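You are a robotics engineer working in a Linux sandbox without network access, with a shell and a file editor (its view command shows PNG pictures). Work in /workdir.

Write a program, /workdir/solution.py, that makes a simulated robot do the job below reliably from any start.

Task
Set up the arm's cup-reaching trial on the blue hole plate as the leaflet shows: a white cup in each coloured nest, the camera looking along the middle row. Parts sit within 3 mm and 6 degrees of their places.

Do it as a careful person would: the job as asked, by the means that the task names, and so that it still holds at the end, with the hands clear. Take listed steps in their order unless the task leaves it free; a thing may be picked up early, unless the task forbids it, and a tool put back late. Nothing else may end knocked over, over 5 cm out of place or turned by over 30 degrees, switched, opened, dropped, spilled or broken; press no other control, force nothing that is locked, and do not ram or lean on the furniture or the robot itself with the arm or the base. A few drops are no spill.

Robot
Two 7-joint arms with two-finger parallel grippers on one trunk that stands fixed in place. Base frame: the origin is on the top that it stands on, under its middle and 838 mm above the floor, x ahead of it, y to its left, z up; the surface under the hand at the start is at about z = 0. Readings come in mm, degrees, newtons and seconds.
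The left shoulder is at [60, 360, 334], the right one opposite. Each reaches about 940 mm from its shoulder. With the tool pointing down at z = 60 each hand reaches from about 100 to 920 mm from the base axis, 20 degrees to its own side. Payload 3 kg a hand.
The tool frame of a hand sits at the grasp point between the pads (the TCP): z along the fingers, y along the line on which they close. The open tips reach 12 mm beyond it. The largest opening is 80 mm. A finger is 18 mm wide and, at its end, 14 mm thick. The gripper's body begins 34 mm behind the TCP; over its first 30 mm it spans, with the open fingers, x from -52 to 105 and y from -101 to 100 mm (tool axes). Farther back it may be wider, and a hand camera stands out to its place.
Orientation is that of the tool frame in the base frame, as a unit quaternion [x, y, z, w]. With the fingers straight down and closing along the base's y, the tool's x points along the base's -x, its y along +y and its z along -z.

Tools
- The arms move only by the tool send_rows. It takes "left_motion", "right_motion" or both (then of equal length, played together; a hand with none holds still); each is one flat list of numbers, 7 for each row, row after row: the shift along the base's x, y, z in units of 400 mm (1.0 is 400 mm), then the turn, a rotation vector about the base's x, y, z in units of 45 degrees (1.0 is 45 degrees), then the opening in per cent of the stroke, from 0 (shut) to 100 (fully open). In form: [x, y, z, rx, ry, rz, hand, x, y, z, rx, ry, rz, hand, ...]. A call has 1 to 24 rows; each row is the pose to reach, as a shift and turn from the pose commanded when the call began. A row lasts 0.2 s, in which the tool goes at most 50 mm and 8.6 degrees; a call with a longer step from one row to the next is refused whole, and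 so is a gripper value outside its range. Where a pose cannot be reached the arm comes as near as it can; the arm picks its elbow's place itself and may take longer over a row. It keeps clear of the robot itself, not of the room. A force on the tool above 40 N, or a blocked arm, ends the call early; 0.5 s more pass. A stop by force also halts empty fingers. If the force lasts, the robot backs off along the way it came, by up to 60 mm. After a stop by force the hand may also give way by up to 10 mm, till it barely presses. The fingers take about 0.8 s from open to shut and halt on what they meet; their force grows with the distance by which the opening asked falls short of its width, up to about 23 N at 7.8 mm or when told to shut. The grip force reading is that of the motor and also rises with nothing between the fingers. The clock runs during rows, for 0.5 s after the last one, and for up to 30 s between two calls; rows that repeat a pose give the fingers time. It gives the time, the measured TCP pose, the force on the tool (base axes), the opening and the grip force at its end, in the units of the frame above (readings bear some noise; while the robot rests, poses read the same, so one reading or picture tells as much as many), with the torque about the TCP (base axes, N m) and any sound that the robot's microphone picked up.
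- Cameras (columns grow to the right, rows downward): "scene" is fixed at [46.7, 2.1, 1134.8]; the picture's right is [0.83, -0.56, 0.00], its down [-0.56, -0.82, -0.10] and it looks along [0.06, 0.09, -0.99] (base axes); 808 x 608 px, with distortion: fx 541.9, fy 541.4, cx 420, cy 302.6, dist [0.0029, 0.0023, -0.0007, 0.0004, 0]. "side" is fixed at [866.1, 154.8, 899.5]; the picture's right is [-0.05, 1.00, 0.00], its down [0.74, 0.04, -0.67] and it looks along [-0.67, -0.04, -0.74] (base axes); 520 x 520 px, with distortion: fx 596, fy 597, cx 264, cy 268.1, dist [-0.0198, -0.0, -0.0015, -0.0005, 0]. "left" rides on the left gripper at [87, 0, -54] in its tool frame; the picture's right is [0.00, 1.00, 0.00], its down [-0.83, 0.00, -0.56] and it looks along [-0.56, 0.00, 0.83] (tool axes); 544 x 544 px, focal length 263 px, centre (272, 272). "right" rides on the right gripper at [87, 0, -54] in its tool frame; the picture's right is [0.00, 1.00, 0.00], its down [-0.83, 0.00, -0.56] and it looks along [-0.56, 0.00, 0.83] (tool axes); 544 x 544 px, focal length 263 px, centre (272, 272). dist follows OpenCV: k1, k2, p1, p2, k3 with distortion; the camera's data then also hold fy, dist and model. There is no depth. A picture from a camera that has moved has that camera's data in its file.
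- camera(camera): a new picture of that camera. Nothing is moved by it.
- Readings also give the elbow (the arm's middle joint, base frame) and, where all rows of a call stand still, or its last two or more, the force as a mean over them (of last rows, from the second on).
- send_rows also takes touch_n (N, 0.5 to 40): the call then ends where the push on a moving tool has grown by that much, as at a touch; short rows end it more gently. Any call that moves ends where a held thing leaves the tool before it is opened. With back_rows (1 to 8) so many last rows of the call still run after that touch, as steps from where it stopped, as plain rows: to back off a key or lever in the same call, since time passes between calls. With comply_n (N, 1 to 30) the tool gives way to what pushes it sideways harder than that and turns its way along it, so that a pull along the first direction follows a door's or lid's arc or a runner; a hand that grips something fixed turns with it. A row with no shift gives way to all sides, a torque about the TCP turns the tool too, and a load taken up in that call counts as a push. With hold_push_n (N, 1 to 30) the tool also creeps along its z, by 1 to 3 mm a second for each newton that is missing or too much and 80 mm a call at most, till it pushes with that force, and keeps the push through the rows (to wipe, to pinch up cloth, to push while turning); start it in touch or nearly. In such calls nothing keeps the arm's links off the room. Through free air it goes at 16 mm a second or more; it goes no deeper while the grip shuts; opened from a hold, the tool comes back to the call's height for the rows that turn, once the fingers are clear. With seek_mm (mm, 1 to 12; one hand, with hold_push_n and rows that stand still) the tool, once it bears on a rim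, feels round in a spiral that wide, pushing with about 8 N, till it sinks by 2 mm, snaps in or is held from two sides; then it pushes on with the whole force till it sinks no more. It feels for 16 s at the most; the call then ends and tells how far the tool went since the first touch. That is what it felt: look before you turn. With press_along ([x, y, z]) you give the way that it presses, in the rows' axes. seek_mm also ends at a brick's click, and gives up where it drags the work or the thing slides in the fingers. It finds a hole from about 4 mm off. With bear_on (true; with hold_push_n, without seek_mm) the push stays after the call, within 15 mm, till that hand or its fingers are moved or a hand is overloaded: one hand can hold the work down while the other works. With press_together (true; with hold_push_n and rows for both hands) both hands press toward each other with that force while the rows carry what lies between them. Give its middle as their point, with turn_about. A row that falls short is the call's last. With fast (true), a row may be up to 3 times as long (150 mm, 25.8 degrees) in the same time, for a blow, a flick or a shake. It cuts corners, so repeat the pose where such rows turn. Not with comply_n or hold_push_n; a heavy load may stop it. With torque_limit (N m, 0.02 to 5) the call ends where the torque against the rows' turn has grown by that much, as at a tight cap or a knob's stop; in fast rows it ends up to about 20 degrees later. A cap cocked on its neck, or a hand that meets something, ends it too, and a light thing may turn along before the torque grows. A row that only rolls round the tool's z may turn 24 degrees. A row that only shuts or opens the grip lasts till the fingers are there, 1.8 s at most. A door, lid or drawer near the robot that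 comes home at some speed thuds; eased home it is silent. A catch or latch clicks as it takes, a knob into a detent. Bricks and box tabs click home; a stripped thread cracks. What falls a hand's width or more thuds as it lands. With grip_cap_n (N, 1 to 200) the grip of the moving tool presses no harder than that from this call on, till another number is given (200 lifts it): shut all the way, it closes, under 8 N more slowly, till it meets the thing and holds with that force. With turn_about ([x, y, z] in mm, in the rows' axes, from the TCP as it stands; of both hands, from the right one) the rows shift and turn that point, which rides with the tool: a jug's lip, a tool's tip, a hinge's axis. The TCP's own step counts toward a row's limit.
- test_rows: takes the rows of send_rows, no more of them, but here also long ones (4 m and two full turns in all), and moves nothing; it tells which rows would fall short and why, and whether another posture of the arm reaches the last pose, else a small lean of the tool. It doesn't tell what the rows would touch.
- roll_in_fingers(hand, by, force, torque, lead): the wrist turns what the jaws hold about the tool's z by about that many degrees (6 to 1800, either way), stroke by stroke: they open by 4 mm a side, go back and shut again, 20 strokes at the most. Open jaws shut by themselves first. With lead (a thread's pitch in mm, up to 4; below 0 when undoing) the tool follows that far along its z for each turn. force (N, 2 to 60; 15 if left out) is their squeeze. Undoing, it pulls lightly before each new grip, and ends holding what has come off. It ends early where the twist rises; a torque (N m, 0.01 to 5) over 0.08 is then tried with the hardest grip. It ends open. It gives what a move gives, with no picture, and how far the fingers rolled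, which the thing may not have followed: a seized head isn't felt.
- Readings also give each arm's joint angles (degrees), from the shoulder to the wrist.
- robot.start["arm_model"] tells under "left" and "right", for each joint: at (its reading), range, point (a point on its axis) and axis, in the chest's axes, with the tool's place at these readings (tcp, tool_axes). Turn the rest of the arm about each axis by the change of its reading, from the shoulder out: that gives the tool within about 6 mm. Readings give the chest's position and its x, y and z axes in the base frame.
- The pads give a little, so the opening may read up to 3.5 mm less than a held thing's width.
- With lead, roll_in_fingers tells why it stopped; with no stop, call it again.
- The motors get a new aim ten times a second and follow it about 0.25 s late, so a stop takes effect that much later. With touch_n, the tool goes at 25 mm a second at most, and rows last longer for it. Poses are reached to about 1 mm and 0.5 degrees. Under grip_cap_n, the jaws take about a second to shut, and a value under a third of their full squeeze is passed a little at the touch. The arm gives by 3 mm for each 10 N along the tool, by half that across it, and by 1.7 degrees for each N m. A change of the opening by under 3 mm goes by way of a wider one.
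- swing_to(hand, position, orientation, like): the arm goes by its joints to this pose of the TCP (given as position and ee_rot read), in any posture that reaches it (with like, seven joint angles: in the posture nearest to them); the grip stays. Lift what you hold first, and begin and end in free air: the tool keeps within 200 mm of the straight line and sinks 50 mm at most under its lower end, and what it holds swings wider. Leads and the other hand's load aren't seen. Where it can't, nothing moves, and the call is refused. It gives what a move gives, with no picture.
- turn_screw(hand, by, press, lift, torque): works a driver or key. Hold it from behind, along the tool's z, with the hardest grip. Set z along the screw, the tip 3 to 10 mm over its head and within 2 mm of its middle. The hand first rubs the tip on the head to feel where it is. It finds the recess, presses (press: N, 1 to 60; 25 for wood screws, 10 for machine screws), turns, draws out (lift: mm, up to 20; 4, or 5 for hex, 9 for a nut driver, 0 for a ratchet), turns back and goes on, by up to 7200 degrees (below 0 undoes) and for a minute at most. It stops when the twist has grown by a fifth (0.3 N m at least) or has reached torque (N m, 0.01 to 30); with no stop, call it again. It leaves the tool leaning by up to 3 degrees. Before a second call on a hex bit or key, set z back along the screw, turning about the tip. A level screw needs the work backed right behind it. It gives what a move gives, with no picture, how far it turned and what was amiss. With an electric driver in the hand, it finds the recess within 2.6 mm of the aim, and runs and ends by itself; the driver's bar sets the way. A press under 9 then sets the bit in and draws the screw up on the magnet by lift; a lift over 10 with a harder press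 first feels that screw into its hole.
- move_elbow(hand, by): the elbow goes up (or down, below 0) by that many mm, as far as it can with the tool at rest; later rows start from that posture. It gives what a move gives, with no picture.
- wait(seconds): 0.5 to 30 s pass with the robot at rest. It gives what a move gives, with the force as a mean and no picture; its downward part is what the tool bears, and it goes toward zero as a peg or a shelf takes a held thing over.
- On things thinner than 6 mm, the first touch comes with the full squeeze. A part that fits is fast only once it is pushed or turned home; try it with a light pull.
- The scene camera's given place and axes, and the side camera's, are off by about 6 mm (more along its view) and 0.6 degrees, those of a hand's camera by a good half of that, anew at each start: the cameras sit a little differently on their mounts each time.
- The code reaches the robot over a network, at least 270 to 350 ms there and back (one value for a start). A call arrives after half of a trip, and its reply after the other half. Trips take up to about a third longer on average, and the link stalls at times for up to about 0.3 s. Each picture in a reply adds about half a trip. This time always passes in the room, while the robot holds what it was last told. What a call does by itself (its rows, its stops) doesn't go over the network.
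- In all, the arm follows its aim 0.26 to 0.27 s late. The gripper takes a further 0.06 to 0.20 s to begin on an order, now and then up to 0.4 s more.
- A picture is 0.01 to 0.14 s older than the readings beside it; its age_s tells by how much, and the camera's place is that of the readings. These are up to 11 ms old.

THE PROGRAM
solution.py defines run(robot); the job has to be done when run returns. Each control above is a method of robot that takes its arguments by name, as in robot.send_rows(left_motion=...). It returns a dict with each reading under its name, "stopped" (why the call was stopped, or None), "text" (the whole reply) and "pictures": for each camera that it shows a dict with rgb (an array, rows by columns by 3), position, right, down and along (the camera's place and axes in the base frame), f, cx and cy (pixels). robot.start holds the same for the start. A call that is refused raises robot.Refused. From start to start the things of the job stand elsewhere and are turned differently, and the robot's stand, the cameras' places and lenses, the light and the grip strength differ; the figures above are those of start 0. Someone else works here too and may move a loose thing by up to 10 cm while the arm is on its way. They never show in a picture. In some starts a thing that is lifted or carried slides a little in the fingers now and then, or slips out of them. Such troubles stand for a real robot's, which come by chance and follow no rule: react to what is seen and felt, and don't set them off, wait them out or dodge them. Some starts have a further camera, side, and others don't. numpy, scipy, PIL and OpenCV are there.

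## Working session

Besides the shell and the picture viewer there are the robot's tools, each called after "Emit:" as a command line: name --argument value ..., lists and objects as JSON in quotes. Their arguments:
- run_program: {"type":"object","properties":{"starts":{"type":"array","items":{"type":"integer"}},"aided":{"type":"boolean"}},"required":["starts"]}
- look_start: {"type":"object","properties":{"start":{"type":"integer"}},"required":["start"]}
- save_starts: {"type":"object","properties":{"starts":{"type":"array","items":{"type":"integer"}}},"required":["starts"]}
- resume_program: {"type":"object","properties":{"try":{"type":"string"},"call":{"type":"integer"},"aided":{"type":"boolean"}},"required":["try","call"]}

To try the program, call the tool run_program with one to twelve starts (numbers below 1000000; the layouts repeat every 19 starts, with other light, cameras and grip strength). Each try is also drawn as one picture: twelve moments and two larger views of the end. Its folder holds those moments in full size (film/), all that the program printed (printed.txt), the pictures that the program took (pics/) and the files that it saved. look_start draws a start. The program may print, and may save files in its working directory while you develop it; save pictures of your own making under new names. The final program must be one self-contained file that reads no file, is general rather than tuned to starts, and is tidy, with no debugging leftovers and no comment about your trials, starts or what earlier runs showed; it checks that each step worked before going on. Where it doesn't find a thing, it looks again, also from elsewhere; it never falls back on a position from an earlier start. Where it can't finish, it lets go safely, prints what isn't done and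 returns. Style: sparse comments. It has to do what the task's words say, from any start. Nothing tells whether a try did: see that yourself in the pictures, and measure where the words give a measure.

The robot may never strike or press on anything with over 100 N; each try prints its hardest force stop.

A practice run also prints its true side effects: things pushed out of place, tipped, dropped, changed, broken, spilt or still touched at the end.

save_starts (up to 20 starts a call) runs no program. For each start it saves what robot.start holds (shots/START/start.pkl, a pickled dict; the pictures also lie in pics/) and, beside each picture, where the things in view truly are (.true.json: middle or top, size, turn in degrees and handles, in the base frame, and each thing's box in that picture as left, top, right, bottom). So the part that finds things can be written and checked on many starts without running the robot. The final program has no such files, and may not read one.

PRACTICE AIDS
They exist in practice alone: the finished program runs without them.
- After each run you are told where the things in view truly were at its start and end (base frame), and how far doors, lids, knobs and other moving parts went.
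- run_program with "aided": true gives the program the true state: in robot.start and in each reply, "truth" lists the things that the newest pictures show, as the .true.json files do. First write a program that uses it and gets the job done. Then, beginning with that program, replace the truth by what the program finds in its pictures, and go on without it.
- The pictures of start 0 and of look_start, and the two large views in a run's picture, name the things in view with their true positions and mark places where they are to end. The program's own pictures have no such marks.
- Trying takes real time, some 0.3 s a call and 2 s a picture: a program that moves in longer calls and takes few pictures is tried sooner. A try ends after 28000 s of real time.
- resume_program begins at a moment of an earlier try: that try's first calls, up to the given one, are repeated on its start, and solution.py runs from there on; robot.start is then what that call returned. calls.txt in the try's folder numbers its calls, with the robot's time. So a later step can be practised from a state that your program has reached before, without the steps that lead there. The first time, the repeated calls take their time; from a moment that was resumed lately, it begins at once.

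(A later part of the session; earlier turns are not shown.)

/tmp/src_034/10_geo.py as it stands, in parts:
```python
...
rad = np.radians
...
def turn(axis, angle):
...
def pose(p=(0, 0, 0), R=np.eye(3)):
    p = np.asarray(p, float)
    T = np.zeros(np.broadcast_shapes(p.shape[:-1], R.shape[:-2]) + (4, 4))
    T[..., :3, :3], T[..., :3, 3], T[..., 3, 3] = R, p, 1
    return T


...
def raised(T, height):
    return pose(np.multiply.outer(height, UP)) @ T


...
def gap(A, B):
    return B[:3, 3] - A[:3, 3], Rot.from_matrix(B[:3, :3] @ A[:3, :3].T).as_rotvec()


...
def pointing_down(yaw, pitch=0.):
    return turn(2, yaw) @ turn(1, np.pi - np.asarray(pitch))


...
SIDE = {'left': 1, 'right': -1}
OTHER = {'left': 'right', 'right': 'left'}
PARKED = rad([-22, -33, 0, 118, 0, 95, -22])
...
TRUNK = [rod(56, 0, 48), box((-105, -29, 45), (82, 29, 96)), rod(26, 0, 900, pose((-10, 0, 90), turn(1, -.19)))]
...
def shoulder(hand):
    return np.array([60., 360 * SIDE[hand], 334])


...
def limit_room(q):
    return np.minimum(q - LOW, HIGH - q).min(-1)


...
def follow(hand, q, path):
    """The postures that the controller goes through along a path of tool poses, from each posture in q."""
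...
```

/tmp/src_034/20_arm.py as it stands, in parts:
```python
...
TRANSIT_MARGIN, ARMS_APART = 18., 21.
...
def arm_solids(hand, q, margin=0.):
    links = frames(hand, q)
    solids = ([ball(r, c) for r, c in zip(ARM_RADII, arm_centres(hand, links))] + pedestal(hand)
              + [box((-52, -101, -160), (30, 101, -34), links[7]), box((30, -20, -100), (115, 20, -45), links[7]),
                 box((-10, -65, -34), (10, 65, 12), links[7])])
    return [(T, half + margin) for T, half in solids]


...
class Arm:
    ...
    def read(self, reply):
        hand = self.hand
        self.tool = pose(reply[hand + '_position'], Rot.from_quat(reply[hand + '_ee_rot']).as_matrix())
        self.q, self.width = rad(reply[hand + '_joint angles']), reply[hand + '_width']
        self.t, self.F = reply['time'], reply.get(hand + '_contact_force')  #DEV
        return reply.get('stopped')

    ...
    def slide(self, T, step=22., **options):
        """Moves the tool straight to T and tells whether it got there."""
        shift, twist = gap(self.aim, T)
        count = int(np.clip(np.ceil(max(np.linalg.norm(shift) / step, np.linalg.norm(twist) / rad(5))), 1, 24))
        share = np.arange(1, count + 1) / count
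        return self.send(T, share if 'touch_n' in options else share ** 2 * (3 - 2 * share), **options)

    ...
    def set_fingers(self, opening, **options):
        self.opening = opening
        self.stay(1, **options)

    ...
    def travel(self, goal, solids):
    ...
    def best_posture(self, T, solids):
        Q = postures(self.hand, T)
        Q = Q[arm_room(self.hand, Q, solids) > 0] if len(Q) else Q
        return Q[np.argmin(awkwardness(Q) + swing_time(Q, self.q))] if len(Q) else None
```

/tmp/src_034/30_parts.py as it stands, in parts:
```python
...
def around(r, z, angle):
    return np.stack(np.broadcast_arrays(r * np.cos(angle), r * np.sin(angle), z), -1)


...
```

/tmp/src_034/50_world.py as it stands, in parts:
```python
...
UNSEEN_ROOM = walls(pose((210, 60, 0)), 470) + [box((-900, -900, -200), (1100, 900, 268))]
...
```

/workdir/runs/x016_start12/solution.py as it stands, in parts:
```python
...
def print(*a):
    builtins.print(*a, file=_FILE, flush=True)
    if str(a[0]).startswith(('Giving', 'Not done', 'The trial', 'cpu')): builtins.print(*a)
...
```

```bash
cd /workdir; sed -n '/^def run/,$p' runs/007_start0/solution.py; cat dev/sim.py; cat dev/devlog.py; cat dev/cornerhook.py
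```

```text
def run(robot):
    s = H(robot); log = []; s.show = lambda *a: None
    np.set_printoptions(suppress=True, precision=1, linewidth=170)
    rng = np.random.default_rng(0)
    s.go('right', [600, -75, 400]); s.go('right', [400, -200, 350], ori(0))
    h = 'right'; noise = []
    for rep in range(3):
      for step, n, still in ((60, 3, 0), (2, 1, 0), (.7, 1, 0), (60, 8, 3), (2, 4, 0), (20, 10, 0), (5, 2, 2), (20, 4, 0), (.1, 6, 0)):
        d = np.array([0, 0, step*(1 if s.cmd[h][0][2] < 350 else -1)])
        rows = []
        for i in list(range(1, n+1))+[n]*still: rows += list(d*i/n/400)+[0, 0, 0, 100]
        s.r = robot.send_rows(right_motion=[float(x) for x in rows]); s.cmd[h] = (s.cmd[h][0]+d, s.cmd[h][1])
        noise.append(((step, n, still), np.array(s.r['right_position'])-s.cmd[h][0]))
    for k in range(9): print(noise[k][0], noise[k][1], noise[k+9][1], noise[k+18][1])
    def swing(h, T):
        Q = postures(h, T); q = Q[np.argmin(np.abs(Q[:, [0, 2, 4]]).sum(1)-3*limit_room(Q))]
        s.r = robot.swing_to(hand=h, position=T[:3, 3].tolist(), orientation=Rot.from_matrix(T[:3, :3]).as_quat().tolist(), like=np.degrees(q).tolist())
    for h, T0 in (('right', pose((400, -150, 260), pointing_down(0))), ('right', pose((250, -50, 260), pointing_down(1.57))), ('right', pose((440, -360, 200), pointing_down(0, -.5))), ('left', pose((200, 50, 260), pointing_down(-1.57)))):
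        if h == 'left': swing('right', pose((450, -400, 400), pointing_down(0)))
        swing(h, T0)
        for k in range(36):
            if k % 3 == 0: p = np.array([rng.uniform(-40, 100), rng.uniform(-100, 100), rng.uniform(20, 100)]); R = pointing_down(rng.uniform(-3, 3), rng.uniform(-.3, .3))
            else:
                a = rng.uniform(-.3, 1.6)*-SIDE[h]; p = shoulder(h)*(1, 1, 0)+np.array([np.cos(a), np.sin(a), 0])*rng.uniform(80, 200)+[0, 0, rng.uniform(20, 80)]
                t = rng.uniform(0, .9); R = turn(2, a)@turn(1, t)@pointing_down(rng.uniform(-3, 3))
            d, rv = gap(T0, pose(p, R)); rows = []
            for i in range(1, 25): rows += list(d*i/24/400)+list(np.degrees(rv)*i/24/45)+[100]
            r = robot.test_rows(**{h+'_motion': [float(x) for x in rows]})
            log.append((h, s.r[h+'_joint angles'], T0, pose(p, R), r['text']))
    pickle.dump(log, open('log.pkl', 'wb'))
"""planner-level simulation: perfect perception, kinematic robot.  sim.py layouts... | sim.py drop seed n"""
from data import *
from mock import Mock
import builtins
G=globals(); import data
VERB=[0]
def quiet(*a):
    s=' '.join(map(str,a))
    if VERB[0]>1 or (VERB[0] and not s.startswith('  ')): builtins.print(s)
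    elif not s.startswith(('  ','MOVE','PUSH','The trial')): NOTES.append(s)
data.print=quiet; NOTES=[]
data.DEV_SAVE=lambda j:None
data.fit_in_hand=lambda name,tool,grip,view,solids:grip
data.fit_lens=lambda T,*a:(T,1.)
class Sim(Job):
    def picture(s,arm): return None
    def survey(s):
        s.sweep(0); s.unsure=False
        if s.world.plate is None: s.world.plate,s.world.leaflet,s.world.parts=s.truth
    def check(s,name): return s.world.parts[name]
    def push(s,name,hand,entry,start,stroke):
        Job.push(s,name,hand,entry,start,stroke); s.moves.append(f'PUSH-{name[0]+name.split()[-1][0]}:{hand[0]}{stroke[:2].round()}z{start[2,3]:.0f}l{180-np.degrees(tilt(start)):.0f}')
    def holding(s): return s.world.held is not None
    def lower(s,target,socket):
        s.arm.slide(target@np.linalg.inv(s.grip)); s.moves.append(f"{s.world.held[0]+s.world.held.split()[-1][0]}:{s.arm.hand[0]}{s.plan.cost:.1f}"+('' if any(np.linalg.norm(gap(target,x)[0])<1 for x in s.world.seats(s.world.held)) else f'*{np.degrees(tilt(target)):.0f}')); return 0.
def simulate(i,change=None,quick=False):
    r=Mock(data.__dict__,i); j=Sim(r); j.moves=[]; j.truth=list(pickle.load(open(f'/workdir/dev/w{i}.pkl','rb'))); j.truth[0][2,3]=0; NOTES.clear()
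    if change: change(j)
    t0=time.time()
    if quick:
        j.sweep=lambda n:[]
        for h,a in j.arms.items(): r.q[h]=PARKED.copy()
        r.start=r.reply(); j.arms={h:Arm(r,h) for h in SIDE}; j.arm=j.arms['right']; j.rise=lambda *a:None
    try: j.build(); res='ok'
    except (Stuck,Trouble) as e: res='STUCK '+str(e)
    j.let_go()
    print(i,res,f'{r.t:.0f}s cpu {time.time()-t0:.0f}',' '.join(j.moves),NOTES,flush=True); return j
def fallen(name,lean,rng):
    """everything else done (or, for parts with later steps, those left where they were); this part lies somewhere"""
    def change(j):
        W=World(); W.plate,W.leaflet,W.parts=j.truth; sh=SHAPES[name]; cups=iter(['cup 1','cup 2','cup 3'])
        order=[next(cups) if k=='cup' else k for k,_ in STEPS]; me=order.index(name)
        for k,n in enumerate(order[:me]): W.parts[n]=W.seat(k)
        h=dict(sh.rests)[lean]
        for _ in range(999):
            p=W.plate@pose((rng.uniform(-330,330),rng.uniform(-400,400),0) if os.environ.get('WIDE') else (rng.uniform(-220,180),rng.uniform(-330,380),0))
            T=pose(p[:3,3]+h*UP,turn(2,rng.uniform(0,7))@turn(1,rad(lean))@turn(2,rng.uniform(0,7)))@pose(-sh.middle)
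            if name=='camera' and lean==93: T=T@level_spin(T)@spin(2,rad(rng.choice([-1,1])*rng.uniform(0,120)+rng.choice([0,180])))
            B=part_balls(name)[:,:3]; T=raised(T,-carry(T,B)[:,2].min())
            if np.all(np.abs(spot(np.linalg.inv(W.plate),p[:3,3])[:2])<(60,115)): T=raised(T,18.)
            if distance(W.hiding(name),carry(T,B)).min()>-.5 and (lean!=93 or spot(T,sh.middle)[2]%18<5.5): break
        W.parts[name]=T; print(name,lean,spot(T,sh.middle).round(),end=' ')
        j.steps_left=lambda:[k for k in Job.steps_left(j) if k<=me]
    return change
def jittered(rng):
    """estimates a little off, and one loose part moved by up to 10 cm"""
    def change(j):
        W=World(); W.plate,W.leaflet,W.parts=j.truth
        for n,T in W.parts.items():
            if T[2,3]<3 or tilt(T)>.1: W.parts[n]=nudged(T,spot(T,SHAPES[n].middle),np.r_[rng.normal(0,.7,2),0,0,0,rng.normal(0,2)])
        for _ in range(999):
            n=rng.choice(list(W.parts)); T=W.parts[n]
            if spot(T,SHAPES[n].middle)[2]>50 or (tilt(T)<.1 and T[2,3]>2): continue
            U=pose(around(rng.uniform(40,100),0,rng.uniform(0,7)))@T; m=spot(U,SHAPES[n].middle)
            if ball_room(W.hiding(n)[1:],U,part_balls(n))>8 and np.hypot(*m[:2])>120: W.parts[n]=U; print(n,m.round(),end=' '); break
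    return change
def moved_stand(dx,dy):
    def change(j):
        P,L,parts=j.truth; S=pose((310+dx-P[0,3],10+dy-P[1,3],0)); j.truth=[S@P,S@L,{n:S@T for n,T in parts.items()}]
        W=World(); W.plate,W.leaflet,W.parts=j.truth; rng=np.random.default_rng(0); print((dx,dy),end=' ')
        for n,T in W.parts.items():
            for _ in range(999):
                U=W.parts[n]; m=spot(U,SHAPES[n].middle)
                if np.hypot(*m[:2])>85 and m[0]>20 and ball_room(PEDESTALS,U,part_balls(n))>40 and (U is T or ball_room(W.hiding(n)[1:],U,part_balls(n))>15): break
                W.parts[n]=pose((rng.uniform(0,250),rng.uniform(-150,150),0))@T
    return change
def from_run(name,k=-1):
    def change(j):
        l=Run(name).L[k]; j.truth=[l['plate'],l['leaflet'],dict(l['parts'])]
    return change
if __name__=='__main__':
    a=sys.argv[1:]
    if a[0]=='-v': VERB[0]=1; a=a[1:]
    if a[0]=='drop':
        for seed in range(int(a[3]),int(a[4])):
            rng=np.random.default_rng(seed); simulate(seed%19,fallen(a[1],int(a[2]),rng),True)
    elif a[0]=='jitter':
        for seed in range(int(a[1]),int(a[2])): print(seed,end=' '); simulate(seed%19,jittered(np.random.default_rng(seed)),True)
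    elif a[0]=='stand':
        O=[(0,-50),(50,0),(-50,0),(0,100),(0,-100),(100,0),(-100,50),(-100,-50),(50,50),(-50,-50),(-100,100)]
        for seed in range(int(a[1]),int(a[2])): print(seed,end=' '); simulate(seed%19,moved_stand(*O[seed%len(O)]),True)
    elif a[0]=='run': simulate(int(a[1].split('start')[1])%19,from_run(a[1],int(a[2])),True)
    else:
        for i in map(int,a): simulate(i)

import builtins, pickle, time
np.set_printoptions(suppress=True, precision=2, linewidth=200)
_LOG, _FILE, _SWINGS = [], open('log.txt', 'w'), []
def print(*a):
    builtins.print(*a, file=_FILE, flush=True)
    if str(a[0]).startswith(('Giving', 'Not done', 'The trial', 'cpu')): builtins.print(*a)
def DEV_LOG(job, arm, view, reply):
    w = job.world
    _LOG.append(dict(hand=arm.hand, q=arm.q, tool=arm.tool, width=arm.width, other_q=job.arms[OTHER[arm.hand]].q, mount=w.mounts[arm.hand], plate=w.plate,
                     leaflet=w.leaflet, parts=dict(w.parts), held=w.held, grip=job.grip, t=arm.t, truth=reply.get('truth')))
    print('   picture', len(_LOG) - 1, None if w.plate is None else w.plate[:3, 3].round(2), w.mounts[arm.hand][:3, 3].round(1))
def DEV_SAVE(job):
    pickle.dump(_LOG, open('log.pkl', 'wb')); print('cpu', round(time.process_time()))

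# practice only: first lay some parts down against an edge
_RNG, _done, _next = np.random.default_rng(), [], Job.next_move
def corner_targets(world, name):
    shape = SHAPES[name]
    lean, h = [r for r in shape.rests if 45 < r[0] < 135][-1]
    r = shape.radius + _RNG.uniform(1, 5); u = _RNG.uniform(-1, 1); s = _RNG.choice([-1, 1]); kind = _RNG.integers(5)
    x, y, a = [(s * (80 + r), 90 * u, 90), (s * (80 + r), 90 * u, 90), (70 * u, s * (209 - r), 0), (70 * u, s * (241 + r), 0), (0, 0, 0)][kind]
    p = spot(world.plate, (x, y, 0))
    if kind == 4:
        b = s * _RNG.uniform(25, 70); p = around(_RNG.uniform(110, 135), 0, rad(b)); a = b + 90
    T = pose(p + (h + 14) * UP, turn(2, rad(a + 180 * _RNG.integers(2))) @ turn(1, rad(lean))) @ pose(-shape.middle)
    return T @ SPINS[::3] if ball_room(world.solids(name), T, part_balls(name)) > 2 else []
def next_move(self, steps):
    name = self.part_for(steps[0])
    if name not in _done and len(_done) < 11 and name in self.world.tops():
        _done.append(name)
        for _ in range(6 if _RNG.random() < (.6 if 'post' in name or name == 'mast' else .3) else 0):
            targets = corner_targets(self.world, name); plan = self.plan_for(name, targets)
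            if plan.hand:
                def move():
                    self.take(name, plan, targets); target = self.hover(targets)
                    if target is not None:
                        print('CORNER', name, spot(target, SHAPES[name].middle).round()); self.unsure = True
                        self.arm.slide(target @ np.linalg.inv(self.grip), touch_n=4); self.release(); self.world.parts[name] = raised(target, -14.)
                return move
    return _next(self, steps)
Job.next_move = next_move
MOST_MOVES = 80
```

```bash
cd /workdir; cat src/30_parts.py src/50_world.py
```

```text
# ---------------------------------------------------------------- the things

DECK, PEG = 18., 14.
PAINTED, ANY, BARE = 1, 0, -1
HOLES = {f'{column}{row}': np.array([55. * (row - 2), 55. * (2 - k), DECK])
         for k, column in enumerate('ABCDE') for row in (1, 2, 3)}
ALL_HOLES = np.array(list(HOLES.values()) + [(x, y, DECK) for x in (-105, -35, 35, 105) for y in (-225, 225)])


def around(r, z, angle):
    return np.stack(np.broadcast_arrays(r * np.cos(angle), r * np.sin(angle), z), -1)


class Shape:
    """A turned body.

    profile: (radius, height, coat of the next stretch), from the foot's middle round to the top's.
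    rods: (radius, from, to) that enclose it. grips: (width, from, to). rests: (lean in degrees, height of its middle).
    """

    def __init__(self, paint, profile, rods, grips=(), rests=(), anchor=None):
        self.paint, self.rods, self.grips, self.rests = paint, rods, grips, rests
        self.peg = PEG if profile[:4] == PEG_PROFILE else 0.
        self.corners = corners = np.array([point[:2] for point in profile], float)
        coats = np.array([point[2] for point in profile[:-1]])
        self.length, self.radius = corners[:, 1].max(), corners[:, 0].max()
        self.middle = np.array([0, 0, self.length / 2])
        steps = np.diff(corners, axis=0)
        normals = unit(steps[:, ::-1] * (1, -1))
        inside = cv2.fillPoly(np.zeros((700, 160), np.uint8), [np.int32(corners * 5 + (0, 10))], 1)
        self.inside = cv2.erode(inside, np.ones((5, 5), np.uint8)) > 0
        self.stretches = [(*(corners[k] + steps[k] * (j + .5) / n), *normals[k], k) for k in range(len(steps))
                          for n in [max(1, round(np.linalg.norm(steps[k]) / 3))] for j in range(n)]
        r, z, nr, nz, k = self.stretches = np.array(self.stretches).T
        angle = np.arange(5 * len(r)) * 2.4
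        r, z, nr, nz, k = np.repeat(self.stretches, 5, 1)
        self.skin, self.skin_normals, self.coats = around(r, z, angle), around(nr, nz, angle), coats[k.astype(int)]
        rings = [(*corners[k], 2 * np.pi * j / n, *normals[k - 1], *normals[k],
                  normals[k - 1] @ normals[k] < .6 or coats[k - 1] * coats[k] < 0)
                 for k in range(1, len(steps)) for n in [int(1.5 * corners[k, 0])] for j in range(n)]
        r, z, angle, nr0, nz0, nr1, nz1, crease = np.array(rings).T
        self.rings, self.ring_ways = around(r, z, angle), around(1, 0, angle + np.pi / 2)
        self.ring_faces, self.creases = np.stack([around(nr0, nz0, angle), around(nr1, nz1, angle)]), crease > 0
        self.balls = np.pad(np.vstack([self.rings[::4], self.skin[::4]]), ((0, 0), (0, 1)))
        self.anchor = anchor or self.middle[2]

    def solids(self, T):
        return [rod(*size, T) for size in self.rods]

    def in_sight(self, points, eye):
        ray = points[:, None] + unit(eye - points)[:, None] * np.arange(1, 70, 1.2)[:, None]
        row, column = np.int32(ray[..., 2] * 5 + 10.5), np.int32(np.hypot(ray[..., 0], ray[..., 1]) * 5 + .5)
        return ~self.inside[row.clip(0, 699), column.clip(0, 159)].any(1)

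    def outline(self, eye):
        """What an eye in the shape's frame sees: edge points, their directions, painted points and bare points."""
        facing = (self.ring_faces * (eye - self.rings)).sum(-1) > 0
        ring = self.creases | (facing[0] != facing[1])
        r, z, nr, nz, _ = self.stretches[:, self.stretches[2] > .05]
        cosine = (r - nz * (eye[2] - z) / nr) / (np.hypot(*eye[:2]) + 1e-6)
        r, z, nr, nz, cosine = np.array([r, z, nr, nz, cosine])[:, np.abs(cosine) < 1]
        angles = np.arctan2(eye[1], eye[0]) + np.outer((1, -1), np.arccos(cosine))
        points = np.vstack([self.rings[ring], *around(r, z, angles)])
        ways = np.vstack([self.ring_ways[ring], *around(-nz, nr, angles)])
        seen = self.in_sight(points, eye)
        face = ((self.skin_normals * unit(eye - self.skin)).sum(-1) > .25) & (self.coats != ANY)
        face[face] = self.in_sight(self.skin[face], eye)
        return points[seen], ways[seen], *(self.skin[face & (self.coats == coat)] for coat in (PAINTED, BARE))


class Leaflet:
    """The leaflet's stand, known by its edges, its printed grid and its blue drawings; the origin is under its face."""
    face = spin(1, rad(-60))
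    paint, middle, radius = 'blue', spot(face, (150, 0, 0)), 150
    across = np.array([(u, y, 0) for u in (6, 101, 189, 276) for y in range(-195, 200, 15)], float)
    upward = np.array([(u, y, 0) for y in (-210, -67, 67, 210) for u in range(15, 300, 15)], float)
    balls = carry(face, np.vstack([across, upward]))
    ways = carry(face, np.repeat([(0., 1, 0), (1, 0, 0)], (len(across), len(upward)), 0))
    drawings = carry(face, np.array([(u + du, y + dy, 0.) for u, y in ((44, -128), (233, 132), (40, -8))
                                     for du in (-8, 8) for dy in (-22, 22)]))

    def outline(self, eye):
        return self.balls, self.ways, self.drawings, self.drawings[:0]

    def solids(self, T):
        return [box((0, -212, -60), (308, 212, 2), T @ self.face), box((60, -212, 0), (200, 212, 100), T),
                box((120, -212, 0), (200, 212, 230), T)]


PEG_PROFILE = [(0, 0, ANY), (4, 0, ANY), (5.9, 2, ANY), (5.9, PEG, ANY)]


def coated(coat, *corners):
    return [(r, z, coat) for r, z in corners]


def post(length, paint):
    banded = paint != 'black'
    body = (coated(BARE, (13, PEG)) + coated(PAINTED, (13, 16.8)) + coated(BARE, (13, 26), (13, length)) if banded
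            else coated(PAINTED, (13, PEG), (13, length)))
    return Shape(paint, PEG_PROFILE + body + coated(ANY, (6.2, length), (6.2, length - 16), (0, length - 16)),
                 rods=[(6, 0, PEG), (13, PEG, length)], grips=[(26, PEG, length)],
                 rests=[(0, length / 2), (90, 13), (180, length / 2)], anchor=21 if banded else None)


def nest(paint):
    return Shape(paint, PEG_PROFILE + coated(PAINTED, (26, PEG), (25.8, 29), (22.5, 29), (22.3, 20), (0, 20)),
                 rods=[(6, 0, PEG), (26, PEG, 29)], grips=[(52, PEG, 29), (12, 0, PEG)],
                 rests=[(0, 14.5), (34, 14.5), (90, 26), (180, 14.5)], anchor=21)


CUP = Shape('white', coated(PAINTED, (0, 0), (18.8, 0), (26.8, 50)) + coated(ANY, (23.7, 50), (17, 3.5), (0, 3.5)),
            rods=[(22, 0, 18), (24.5, 18, 34), (26.5, 34, 50)], grips=[(52, 28, 50), (44, 2, 26)],
            rests=[(0, 25), (81, 22.5), (180, 25)])
CAMERA = Shape('white', PEG_PROFILE + coated(PAINTED, (21, PEG), (22.8, 15.5), (22.8, 27.5), (21.5, 29.2), (16, 32),
                                             (15, 35), (20.2, 43), (20.2, 64.8), (18.5, 67.5), (12, 74.5), (6, 76.7),
                                             (0, 77.2)),
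               rods=[(6, 0, PEG), (22.8, PEG, 30), (20.2, 30, 70), (13, 70, 77)],
               grips=[(45.6, 15, 30), (40.4, 44, 64)], rests=[(0, 38.5), (59, 29), (78, 24), (93, 21)], anchor=55)
LENS = Shape('black', coated(ANY, (0, 15)) + coated(PAINTED, (10.9, 15), (10.9, 28.1), (0, 28.1)), [(11.5, 15, 29.5)])
BLOB = Shape('white', coated(PAINTED, *[(22 * np.sin(a), 22 - 22 * np.cos(a)) for a in np.linspace(0, np.pi, 9)]), [])
LENS_MOUNT = pose((0, 0, 55), turn(0, np.pi / 2))
LEAFLET = Leaflet()
SHAPES = {'tall post': post(94, 'green'), 'medium post': post(69, 'yellow'), 'short post': post(44, 'red'),
          'mast': post(129, 'black'), 'green nest': nest('green'), 'yellow nest': nest('yellow'),
          'red nest': nest('red'), 'cup 1': CUP, 'cup 2': CUP, 'cup 3': CUP, 'camera': CAMERA}
TOWERS = [('short post', 'red nest', 'D1'), ('medium post', 'yellow nest', 'C3'), ('tall post', 'green nest', 'E3')]
NEST_FLOOR = 20


def on_top(name, hole):
    return HOLES[hole] + (SHAPES[name].length - 2 * PEG) * UP


# The leaflet's steps in order: the kind of part, and the place of its foot on the plate.
STEPS = ([(name, HOLES[hole] - PEG * UP) for name, _, hole in TOWERS[::-1]] + [('mast', HOLES['A2'] - PEG * UP)]
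         + [(name, on_top(below, hole)) for below, name, hole in TOWERS] + [('camera', on_top('mast', 'A2'))]
         + [('cup', on_top(below, hole) + NEST_FLOOR * UP) for below, _, hole in TOWERS])


def fittings(plate):
    """The plate and the two rails with their tabs, and the table's rim."""
    rails = [box((-reach, y - 16, 0), (reach, y + 16, top), plate)
             for y in (-225, 225) for reach, top in ((125, DECK), (147, 5))]
    rim = [box((-460, y, 0), (900, y + 100, 9), plate) for y in (-580, 420)]
    rim.append(box((-460, -580, 0), (-360, 520, 9), plate))
    return [box((-80, -135, 0), (80, 135, DECK), plate), box((-12, -158, 0), (12, 158, 5), plate)] + rails + rim


def fixtures(plate):
    """The table, which comes first, its fittings, and the robot's trunk."""
    return [box((-900, -900, -200), (900, 900, 0), plate)] + fittings(plate) + TRUNK


def walls(plate, ahead=385):
    """The cell's frame and its camera's foot, the bench to the left, the side bounds, and a bound behind the trunk."""
    return [box((ahead, -900, 0), (900, 900, 1500), plate), box((345, 220, 0), (900, 430, 60), plate),
            box((-900, 560, 0), (900, 1200, 190), plate), box((-900, 730, 0), (900, 1200, 1500), plate),
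            box((-900, -1200, 0), (900, -745, 1500), plate), box((-900, -1, 0), (-110, 1, 1500))]


# ---------------------------------------------------------------- what is known of the table

SURE, DOUBTFUL, GONE = .48, .3, .22
PLAIN_LENS = .15
UNSEEN_ROOM = walls(pose((210, 60, 0)), 470) + [box((-900, -900, -200), (1100, 900, 268))]
DEV_FITS = []  #DEV


def lens_solids(name, T):
    return LENS.solids(T @ LENS_MOUNT) if name == 'camera' else []


def part_solids(name, T):
    return SHAPES[name].solids(T) + lens_solids(name, T)


def part_balls(name):
    if name != 'camera':
        return SHAPES[name].balls
    return np.vstack([CAMERA.balls, np.c_[carry(LENS_MOUNT, LENS.balls[:, :3]), LENS.balls[:, 3]]])


def aligned(T, axis, pivot):
    """T turned the short way about a point of its own, so that its z lies along the axis."""
    return pose(spot(T, pivot), Rot.align_vectors([axis], [T[:3, 2]])[0].as_matrix() @ T[:3, :3]) @ pose(-pivot)


def alike(shape, A, B, shift, lean):
    return np.linalg.norm(spot(A - B, shape.middle)) < shift and A[:3, 2] @ B[:3, 2] > np.cos(lean)


def dark_area(T, headings, views, solids):
    """For each heading of the lens: how much of it shows dark, less what should and does not."""
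    mounts = spin(2, headings) @ LENS_MOUNT
    points = carry(mounts, LENS.skin).reshape(-1, 3)
    patches = LENS.skin_normals * np.hypot(*LENS.skin[:, :2].T)[:, None]
    normals = carry(pose(R=mounts[:, :3, :3]), patches).reshape(-1, 3)
    total, placed = 0, carry(T, points)
    for view in views:
        eye = spot(np.linalg.inv(T), view.place[:3, 3])
        seen = CAMERA.in_sight(points, eye) & in_plain_view(view, placed, solids)
        dark = view.sample(view.paints['black'], placed) - .4 * view.sample(view.open, placed)
        total += view.weight(T[:3, 3]) * (normals * unit(eye - points)).sum(-1).clip(0) * seen * dark
    return total.reshape(len(headings), -1).sum(1) / 100


def fit_lens(T, views, solids, within=180):
    """Turns the trial camera about its axis to where its lens is seen, and tells how plainly it is."""
    headings = rad(np.linspace(-within, within, 49))
    areas = dark_area(T, headings, views, solids)
    T, headings = T @ spin(2, headings[areas.argmax()]), rad(np.arange(-10, 10.1, .5))
    seen = glimpses(LENS, T @ LENS_MOUNT, views, solids + CAMERA.solids(T))
    lenses = T @ spin(2, headings) @ LENS_MOUNT
    scores = match(LENS, seen, lenses, 1) + match(LENS, seen, lenses) - headings ** 2
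    return T @ spin(2, headings[scores.argmax()]), areas.max()


class World:
    def __init__(self):
        self.plate = self.leaflet = None
        self.mounts = {hand: np.eye(4) for hand in SIDE}
        self.parts, self.views, self.sightings = {}, [], []
        self.held, self.trapped, self.mirages = None, None, []

    def missing(self):
        return [name for name in SHAPES if name not in self.parts and name != self.held]

    def loose_solids(self, without):
        return [solid for name, T in self.parts.items() if name not in without for solid in part_solids(name, T)]

    def solids(self, *without):
        """Everything in the way of an arm. What has not been found yet is given ample room."""
        if self.plate is None:
            return TRUNK + UNSEEN_ROOM
        stand = self.stand() or [box((130, -400, 0), (500, 400, 268), self.plate)]
        return fixtures(self.plate) + walls(self.plate) + stand + self.loose_solids(without)

    def stand(self):
        return [] if self.leaflet is None else LEAFLET.solids(self.leaflet)

    def hiding(self, *without):
        return fixtures(self.plate) + walls(self.plate) + PEDESTALS + self.stand() + self.loose_solids(without)

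    def seat(self, step):
        return self.plate @ pose(STEPS[step][1])

    def seats(self, name):
        return [self.seat(step) for step, (kind, _) in enumerate(STEPS) if name.startswith(kind)]

    def seat_near(self, name, T):
        return next((seat for seat in self.seats(name) if apart(T, seat) < 6), None)

    def clutter(self, *without):
        berth = [ball(100, T[:3, 3]) for name, T in self.parts.items() if name == self.trapped and name not in without]
        return TRUNK + PEDESTALS + self.stand() + self.loose_solids(without) + berth

    def trial(self):
        return [rod(27, 0, 80, self.seat(step)) for step in range(len(STEPS))]

    def open_ground(self, radius):
        """Level places of this radius on the table and on the plate."""
        grid = level_grid(np.arange(-180, 200, 15), np.arange(-375, 380, 15), 0).reshape(-1, 3)
        on_plate = (np.abs(grid[:, :2]) < (80 - radius, 135 - radius)).all(1)
        on_table = distance(fittings(np.eye(4)), grid) > radius
        return carry(self.plate, np.vstack([grid[on_plate] + DECK * UP, grid[on_table]]))

    def occupant(self, step):
        """The part that sits in this step's place as it should, or None."""
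        for name, T in self.parts.items():
            shift, twist = gap(self.seat(step), T)
            centred = np.linalg.norm(shift) < (2.6 if SHAPES[name].peg else 2.1) and tilt(T) < rad(4)
            if name.startswith(STEPS[step][0]) and centred and (name != 'camera' or abs(twist[2]) < rad(3.25)):
                return name

    def placed(self):
        return [self.occupant(step) for step in range(len(STEPS))]

    def unplaced(self):
        return [name for name in self.tops() if name not in self.placed()]

    def tops(self):
        return [name for name, T in self.parts.items() if not self.covered(T)]

    def stack(self, name):
        return [other for other, T in self.parts.items() if np.hypot(*gap(T, self.parts[name])[0][:2]) < 5]

    def floor(self, shape, T):
        """The height of the foot of a part that stands here: on the table, on the plate or a rail, or in a hole."""
        raised_ground = distance(fixtures(self.plate), T[:3, 3] * (1, 1, 0) + 10 * UP) < 0
        in_hole = np.hypot(*(carry(self.plate, ALL_HOLES) - T[:3, 3])[:, :2].T).min() < 4
        return DECK * raised_ground - shape.peg * in_hole

    def calibrate(self, views):
        for view in views:
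            holes = spot_holes(view, self.plate)
            if len(holes) > 2:
                self.sightings.append((view.hand, view.given, view.optics, holes))
        self.plate, self.mounts = fit_mounts(self.sightings, self.plate)
        for view in self.views + views:
            view.place = view.given @ self.mounts[view.hand]

    def find_furniture(self):
        if self.plate is None:
            self.plate = rough_plate(self.views)
            for _ in range(2 if self.plate is not None else 0):
                self.sightings = []
                self.calibrate(self.views)
            if len(self.sightings) < 3:
                self.plate = None
        if self.plate is not None:
            T, score = find_leaflet(self.views, self.plate)
            self.leaflet = T if score > DOUBTFUL else self.leaflet

    def fit(self, name, T, solids):
        """The best pose near T and its score. A part that is nearly upright is also tried as standing level."""
        shape = SHAPES[name]
        fits = [refine(shape, T, self.views, solids, shift_and_lean(T, 4, 8))]
        T = fits[0][0]
        if tilt(T) < rad(16):
            fits, T = fits[:int(tilt(T) > rad(8))], aligned(T, UP, shape.middle)
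            seat = self.seat_near(name, T)
            drop = (self.floor(shape, T) if seat is None else seat[2, 3]) - T[2, 3]
            T = raised(T, drop) if abs(drop) < (7 if seat is None else 3) else T
            fits.append(refine(shape, T, self.views, solids, FLAT[:2], (1, 0)))
        return max((self.weigh(name, *fit, solids) for fit in fits), key=lambda fit: fit[1])

    def weigh(self, name, T, score, solids):
        """A pose counts for less where it floats, sinks in, leans oddly, is hardly in view or has misled before."""
        shape, views = SHAPES[name], self.views
        if name == 'camera':
            T, area = fit_lens(T, views, solids)
            score += np.clip(.2 * (area - .2), -.1, .05)
        points = part_balls(name)[:, :3]
        points = points[points[:, 2] >= shape.peg] if tilt(T) < .1 and T[2, 3] > 2 else points
        adrift = abs(distance(solids, carry(T, points)).min()) * (self.seat_near(name, T) is None)
        odd = min(abs(tilt(T) - rad(lean)) for lean, _ in shape.rests) > rad(7)
        seen = glimpses(shape, T, views, solids)
        sights = sum(weight * view.shows(T, edge).mean() for view, weight, edge, *_ in seen)
        mirages = sum(other is shape and alike(shape, T, mirage, 15, rad(30)) for other, mirage in self.mirages)
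        return T, (score + .03 * (tilt(T) < .01) - .03 * odd - min(.03 * max(adrift - 2, 0), .2)
                   - .2 * max(1.6 - sights, 0) - .05 * mirages)

    def find(self, name, hints, least):
        solids, best = self.hiding(), (None, least)
        guesses = likely_poses(SHAPES[name], self.views, self.plate, self.seats(name), solids)
        for k, T in enumerate(itertools.chain(hints, itertools.islice(guesses, 14))):
            if k > 2 and best[1] > SURE:
                break
            best = max(best, self.fit(name, T, solids), key=lambda fit: fit[1])
        if best[0] is not None:
            self.parts[name] = best[0]
            print('found', name, round(best[1], 2), spot(best[0], SHAPES[name].middle).round(1), np.degrees(tilt(best[0])).round())  #DEV

    def search(self, least):
        """Checks the known parts in the survey's pictures, top ones first, then looks for the others."""
        wanted = {name: [] for name in self.missing()}
        mistakable = {SHAPES[name].paint for name in wanted}
        for name in reversed([name for name in SHAPES if name in self.parts]):
            known = self.parts[name]
            if not self.covered(known):
                T, score = self.fit(name, known, self.hiding(name))
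                print('again', name, round(score, 2), spot(T - known, SHAPES[name].middle).round(1), np.degrees(gap(known, T)[1]).round())  #DEV
                turned = name == 'camera' and T[:3, 1] @ known[:3, 1] < np.cos(rad(4))
                if score < (.4 if SHAPES[name].paint in mistakable else DOUBTFUL):
                    wanted[name] = [self.parts.pop(name)]
                elif turned or not alike(SHAPES[name], known, T, 3, rad(6)):
                    self.parts[name] = T
        for bar, (name, hints) in itertools.product((SURE, least), wanted.items()):
            if name not in self.parts and hints and self.covered(hints[0]):
                self.parts[name] = hints[0]
            elif name not in self.parts:
                self.find(name, hints, bar)

    def covered(self, T):
        """Whether another part rests on top of the one at T."""
        return any(np.hypot(*gap(T, other)[0][:2]) < 5 and other[2, 3] > T[2, 3] + 10 for other in self.parts.values())

    def track(self, name, view, must_see):
        """Where a close picture shows a known part, with the score, which is None if it is hardly in view."""
        shape, T = SHAPES[name], self.parts[name]
        solids = self.hiding(name) + lens_solids(name, T)
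        seen = glimpses(shape, T, [view], solids)
        whole = len(shape.outline(spot(np.linalg.inv(T), view.place[:3, 3]))[0])
        share = sum(weight * view.shows(T, edge).sum() for _, weight, edge, *_ in seen) / whole
        if share < (.25 if must_see else .7):
            return T, None
        freedoms = FLAT[:2 if tilt(T) < rad(3) else 3] * 1.5
        found, score = refine(shape, T, [view], solids, freedoms, (1, 0), .004)
        if alike(shape, T, found, 3, rad(5)):
            return found, score
        return refine(shape, found, [view], solids, freedoms, trust=.002)

    def lose(self, name):
        self.mirages.append((SHAPES[name], self.parts.pop(name)))


def play_in_fingers(tool, middle, view):
    """Two slides and a turn between the pads; the last two twists only take up the errors of the hand's camera."""
    x, y, z = tool[:3, :3].T
    return np.array([np.r_[x, 0, 0, 0], np.r_[z, 0, 0, 0], np.r_[np.cross(y, middle - tool[:3, 3]) * rad(1), y],
                     np.r_[y, 0, 0, 0], np.r_[unit(middle - view.place[:3, 3]), 0, 0, 0]])


def fit_held(name, tool, T, view, solids, doubts=(.7, .7, .8, 1.2, 2), levels=(1, 0)):
    freedoms = play_in_fingers(tool, spot(T, SHAPES[name].middle), view) * np.c_[list(doubts)]
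    return refine(SHAPES[name], T, [view], solids + lens_solids(name, T), freedoms, levels, .012, end_match)


def likely_slides(shape, T, play):
    """Sets of poses that a held part may have slid to, straight down first, with the doubts of a fit from there."""
    yield raised(T, -np.arange(3, 34, 1.5)), (1, 2, .8, 1.2, 1), (1, 0)
    for angle in (0, -15, 15, -30, 30):
        slides = level_grid(np.arange(-32, 33, 4), np.arange(-8, 37, 4), angle).reshape(-1, 3)
        yield nudged(T, spot(T, shape.middle), slides @ play[:3]), (3, 3, 6 if angle else 2, 1.2, 0), (2, 1, 0)


def fit_in_hand(name, tool, grip, view, solids):
    """The held part's pose in the tool's frame: as it was grasped, unless it has plainly slid or turned."""
    shape, T = SHAPES[name], tool @ grip
    play = play_in_fingers(tool, spot(T, shape.middle), view)
    seen_at, score = fit_held(name, tool, T, view, solids)
    bar, seen = max(1.55 * score, DOUBTFUL), glimpses(shape, T, [view], solids + lens_solids(name, T))
    DEV_FITS[:] = score, 0  #DEV
    for starts, doubts, levels in likely_slides(shape, T, play):
        between_pads = distance(shape.solids(np.eye(4)), spot(np.linalg.inv(starts), tool[:3, 3])) < 9
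        odds = end_match(shape, seen, starts, 2) - .003 * np.linalg.norm(spot(starts - T, shape.middle), axis=1)
        start = starts[(odds + between_pads).argmax()]
        slid, score = fit_held(name, tool, start, view, solids, doubts, levels)
        turned_end_on = start[:3, 2] @ T[:3, 2] < .99 and abs(play[4, :3] @ slid[:3, 2]) > np.cos(rad(18))
        if not turned_end_on: DEV_FITS[1] = max(score, DEV_FITS[1])  #DEV
        if score > bar and not turned_end_on:
            seen_at, bar, grip = slid, score + .06, np.linalg.inv(tool) @ slid
            grip[1, 3] = 0
    if name == 'camera':
        turned, area = fit_lens(seen_at, [view], solids, 15)
        if area > PLAIN_LENS:
            return grip @ np.linalg.inv(seen_at) @ turned
    return grip
```

View /workdir/runs/034_start1004/film.png

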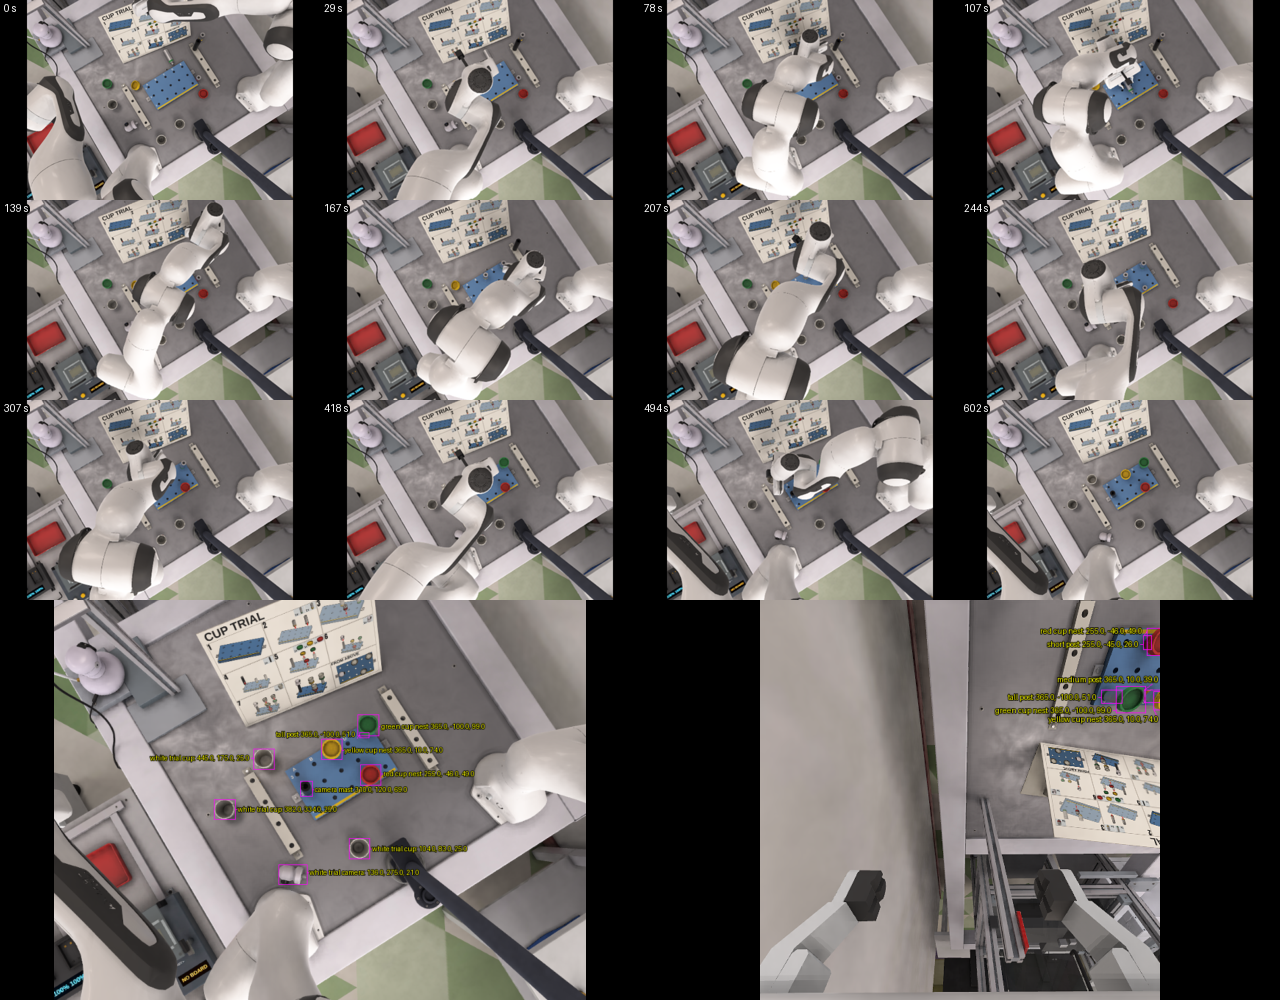

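```bash
cd /workdir; cp solution.py /tmp/final_034.py; cat > dev/probe2.py <<'EOF'


def run(robot):
    import pickle
    rng = np.random.default_rng(1); log = []
    arms = {h: Arm(robot, h) for h in SIDE}
    solids = TRUNK + UNSEEN_ROOM
    def obst(h): return solids + arm_solids(OTHER[h], arms[OTHER[h]].q, ARMS_APART)
    a = arms['right']; a.slide(raised(a.tool, 70)); a.slide(pose((500, a.tool[1, 3], 350), a.tool[:3, :3]))
    for h in ('right', 'left'):
        o = OTHER[h]; s = SIDE[o]
        arms[o].travel(PARKED, obst(o)); a = arms[h]
        for yaw, opening in ((-50, 80), (130, 80), (40, 0)):
            T0 = pose((260, 150 * s, 320), pointing_down(rad(yaw * s)))
            q = a.best_posture(T0, obst(h))
            if q is None: print('none', h, yaw); continue
            a.travel(q, obst(h)); a.set_fingers(opening); T0 = a.aim
            n = 0
            for k in range(400):
                b = -s * rng.uniform(.1, 1.5)
                p = shoulder(o) * (1, 1, 0) + around(rng.uniform(60, 120), rng.uniform(12, 70), b)
                R = turn(2, b + rng.uniform(-.7, .7)) @ turn(1, rng.uniform(0, .8)); R = R @ turn(2, -b) @ pointing_down(rad(yaw * s) + rng.uniform(-1.2, 1.2))
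                T1 = pose(p, R); d, rv = gap(T0, T1); sh = np.arange(1, 25) / 24; sh = 1 - (1 - sh) ** 2
                path = pose(T0[:3, 3] + np.outer(sh, d), Rot.from_rotvec(np.outer(sh, rv)).as_matrix() @ T0[:3, :3])
                if limit_room(follow(h, a.q[None], path)[0]).min() < .05: continue
                rows = np.c_[np.outer(sh, d / 400), np.outer(sh, rv / rad(45)), np.full(24, opening / .8)]
                r = robot.test_rows(**{h + '_motion': rows.ravel().tolist()})
                log.append((h, a.q, path, opening, r['text'])); n += 1
                if n >= 25: break
            print(h, yaw, n)
    pickle.dump(log, open('log.pkl', 'wb'))
EOF
cat src/10_geo.py src/20_arm.py src/30_parts.py src/40_vision.py src/45_fit.py src/50_world.py dev/probe2.py | grep -v '#DEV$' > solution.py; python3 -c "import ast;ast.parse(open('solution.py').read())"
```

```text
(no output)
```

Emit:
run_program --starts '[292]' --aided true

```text
start 292: the program ran to its end; ended at 93 s after 167 calls; force stops 0; side effects: none; picture: runs/035_start292/film.png
truly, at the start (base frame, mm): short post middle [332.0, -314.0, 22.0], turned 121.0 degrees; red cup nest middle [323.0, 309.0, 15.0], turned 114.0 degrees; white trial cup middle [105.0, 208.0, 25.0], turned 47.0 degrees; medium post middle [91.0, -48.0, 35.0], turned 171.0 degrees; yellow cup nest middle [162.0, 48.0, 15.0], turned 108.0 degrees; white trial cup middle [491.0, 318.0, 25.0], turned 176.0 degrees; tall post middle [433.0, -135.0, 47.0], turned 11.0 degrees; green cup nest middle [197.0, -43.0, 14.0], turned 55.0 degrees; white trial cup middle [407.0, 355.0, 25.0], turned -20.0 degrees; camera mast middle [415.0, -215.0, 69.0], turned -90.0 degrees; white trial camera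 middle [445.0, -47.0, 24.0], turned 80.0 degrees; leaflet middle [577.0, 13.0, 133.0], turned -91.0 degrees; cell camera head middle [877.0, 431.0, 123.0], turned to 0.0 degrees (shut -90.0, open 90.0); cell camera lens middle [898.0, 406.0, 132.0], turned to -0.1 degrees (shut -15.0, open 60.0); cell camera middle [876.0, 452.0, 87.0], turned -90.0 degrees
truly, at the end (base frame, mm): short post middle [332.0, -314.0, 22.0], turned 121.0 degrees; red cup nest middle [323.0, 309.0, 15.0], turned 114.0 degrees; white trial cup middle [105.0, 208.0, 25.0], turned 47.0 degrees; medium post middle [91.0, -48.0, 35.0], turned 171.0 degrees; yellow cup nest middle [162.0, 48.0, 15.0], turned 108.0 degrees; white trial cup middle [491.0, 318.0, 25.0], turned 176.0 degrees; tall post middle [433.0, -135.0, 47.0], turned 11.0 degrees; green cup nest middle [197.0, -43.0, 14.0], turned 55.0 degrees; white trial cup middle [407.0, 355.0, 25.0], turned -20.0 degrees; camera mast middle [415.0, -215.0, 69.0], turned -90.0 degrees; white trial camera middle [445.0, -47.0, 24.0], turned 80.0 degrees; leaflet middle [577.0, 13.0, 133.0], turned -91.0 degrees
truly, parts that move: cell camera head turns from -90 (shut) to 90 (open) degrees: 0 at the start, 0 to 0 on the way, 0 at the end; cell camera lens turns from -15 (shut) to 60 (open) degrees: -0.1 at the start, -0.1 to -0.1 on the way, -0.1 at the end
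right -50 25
right 130 25
right 40 25
left -50 25
left 130 25
left 40 25
```

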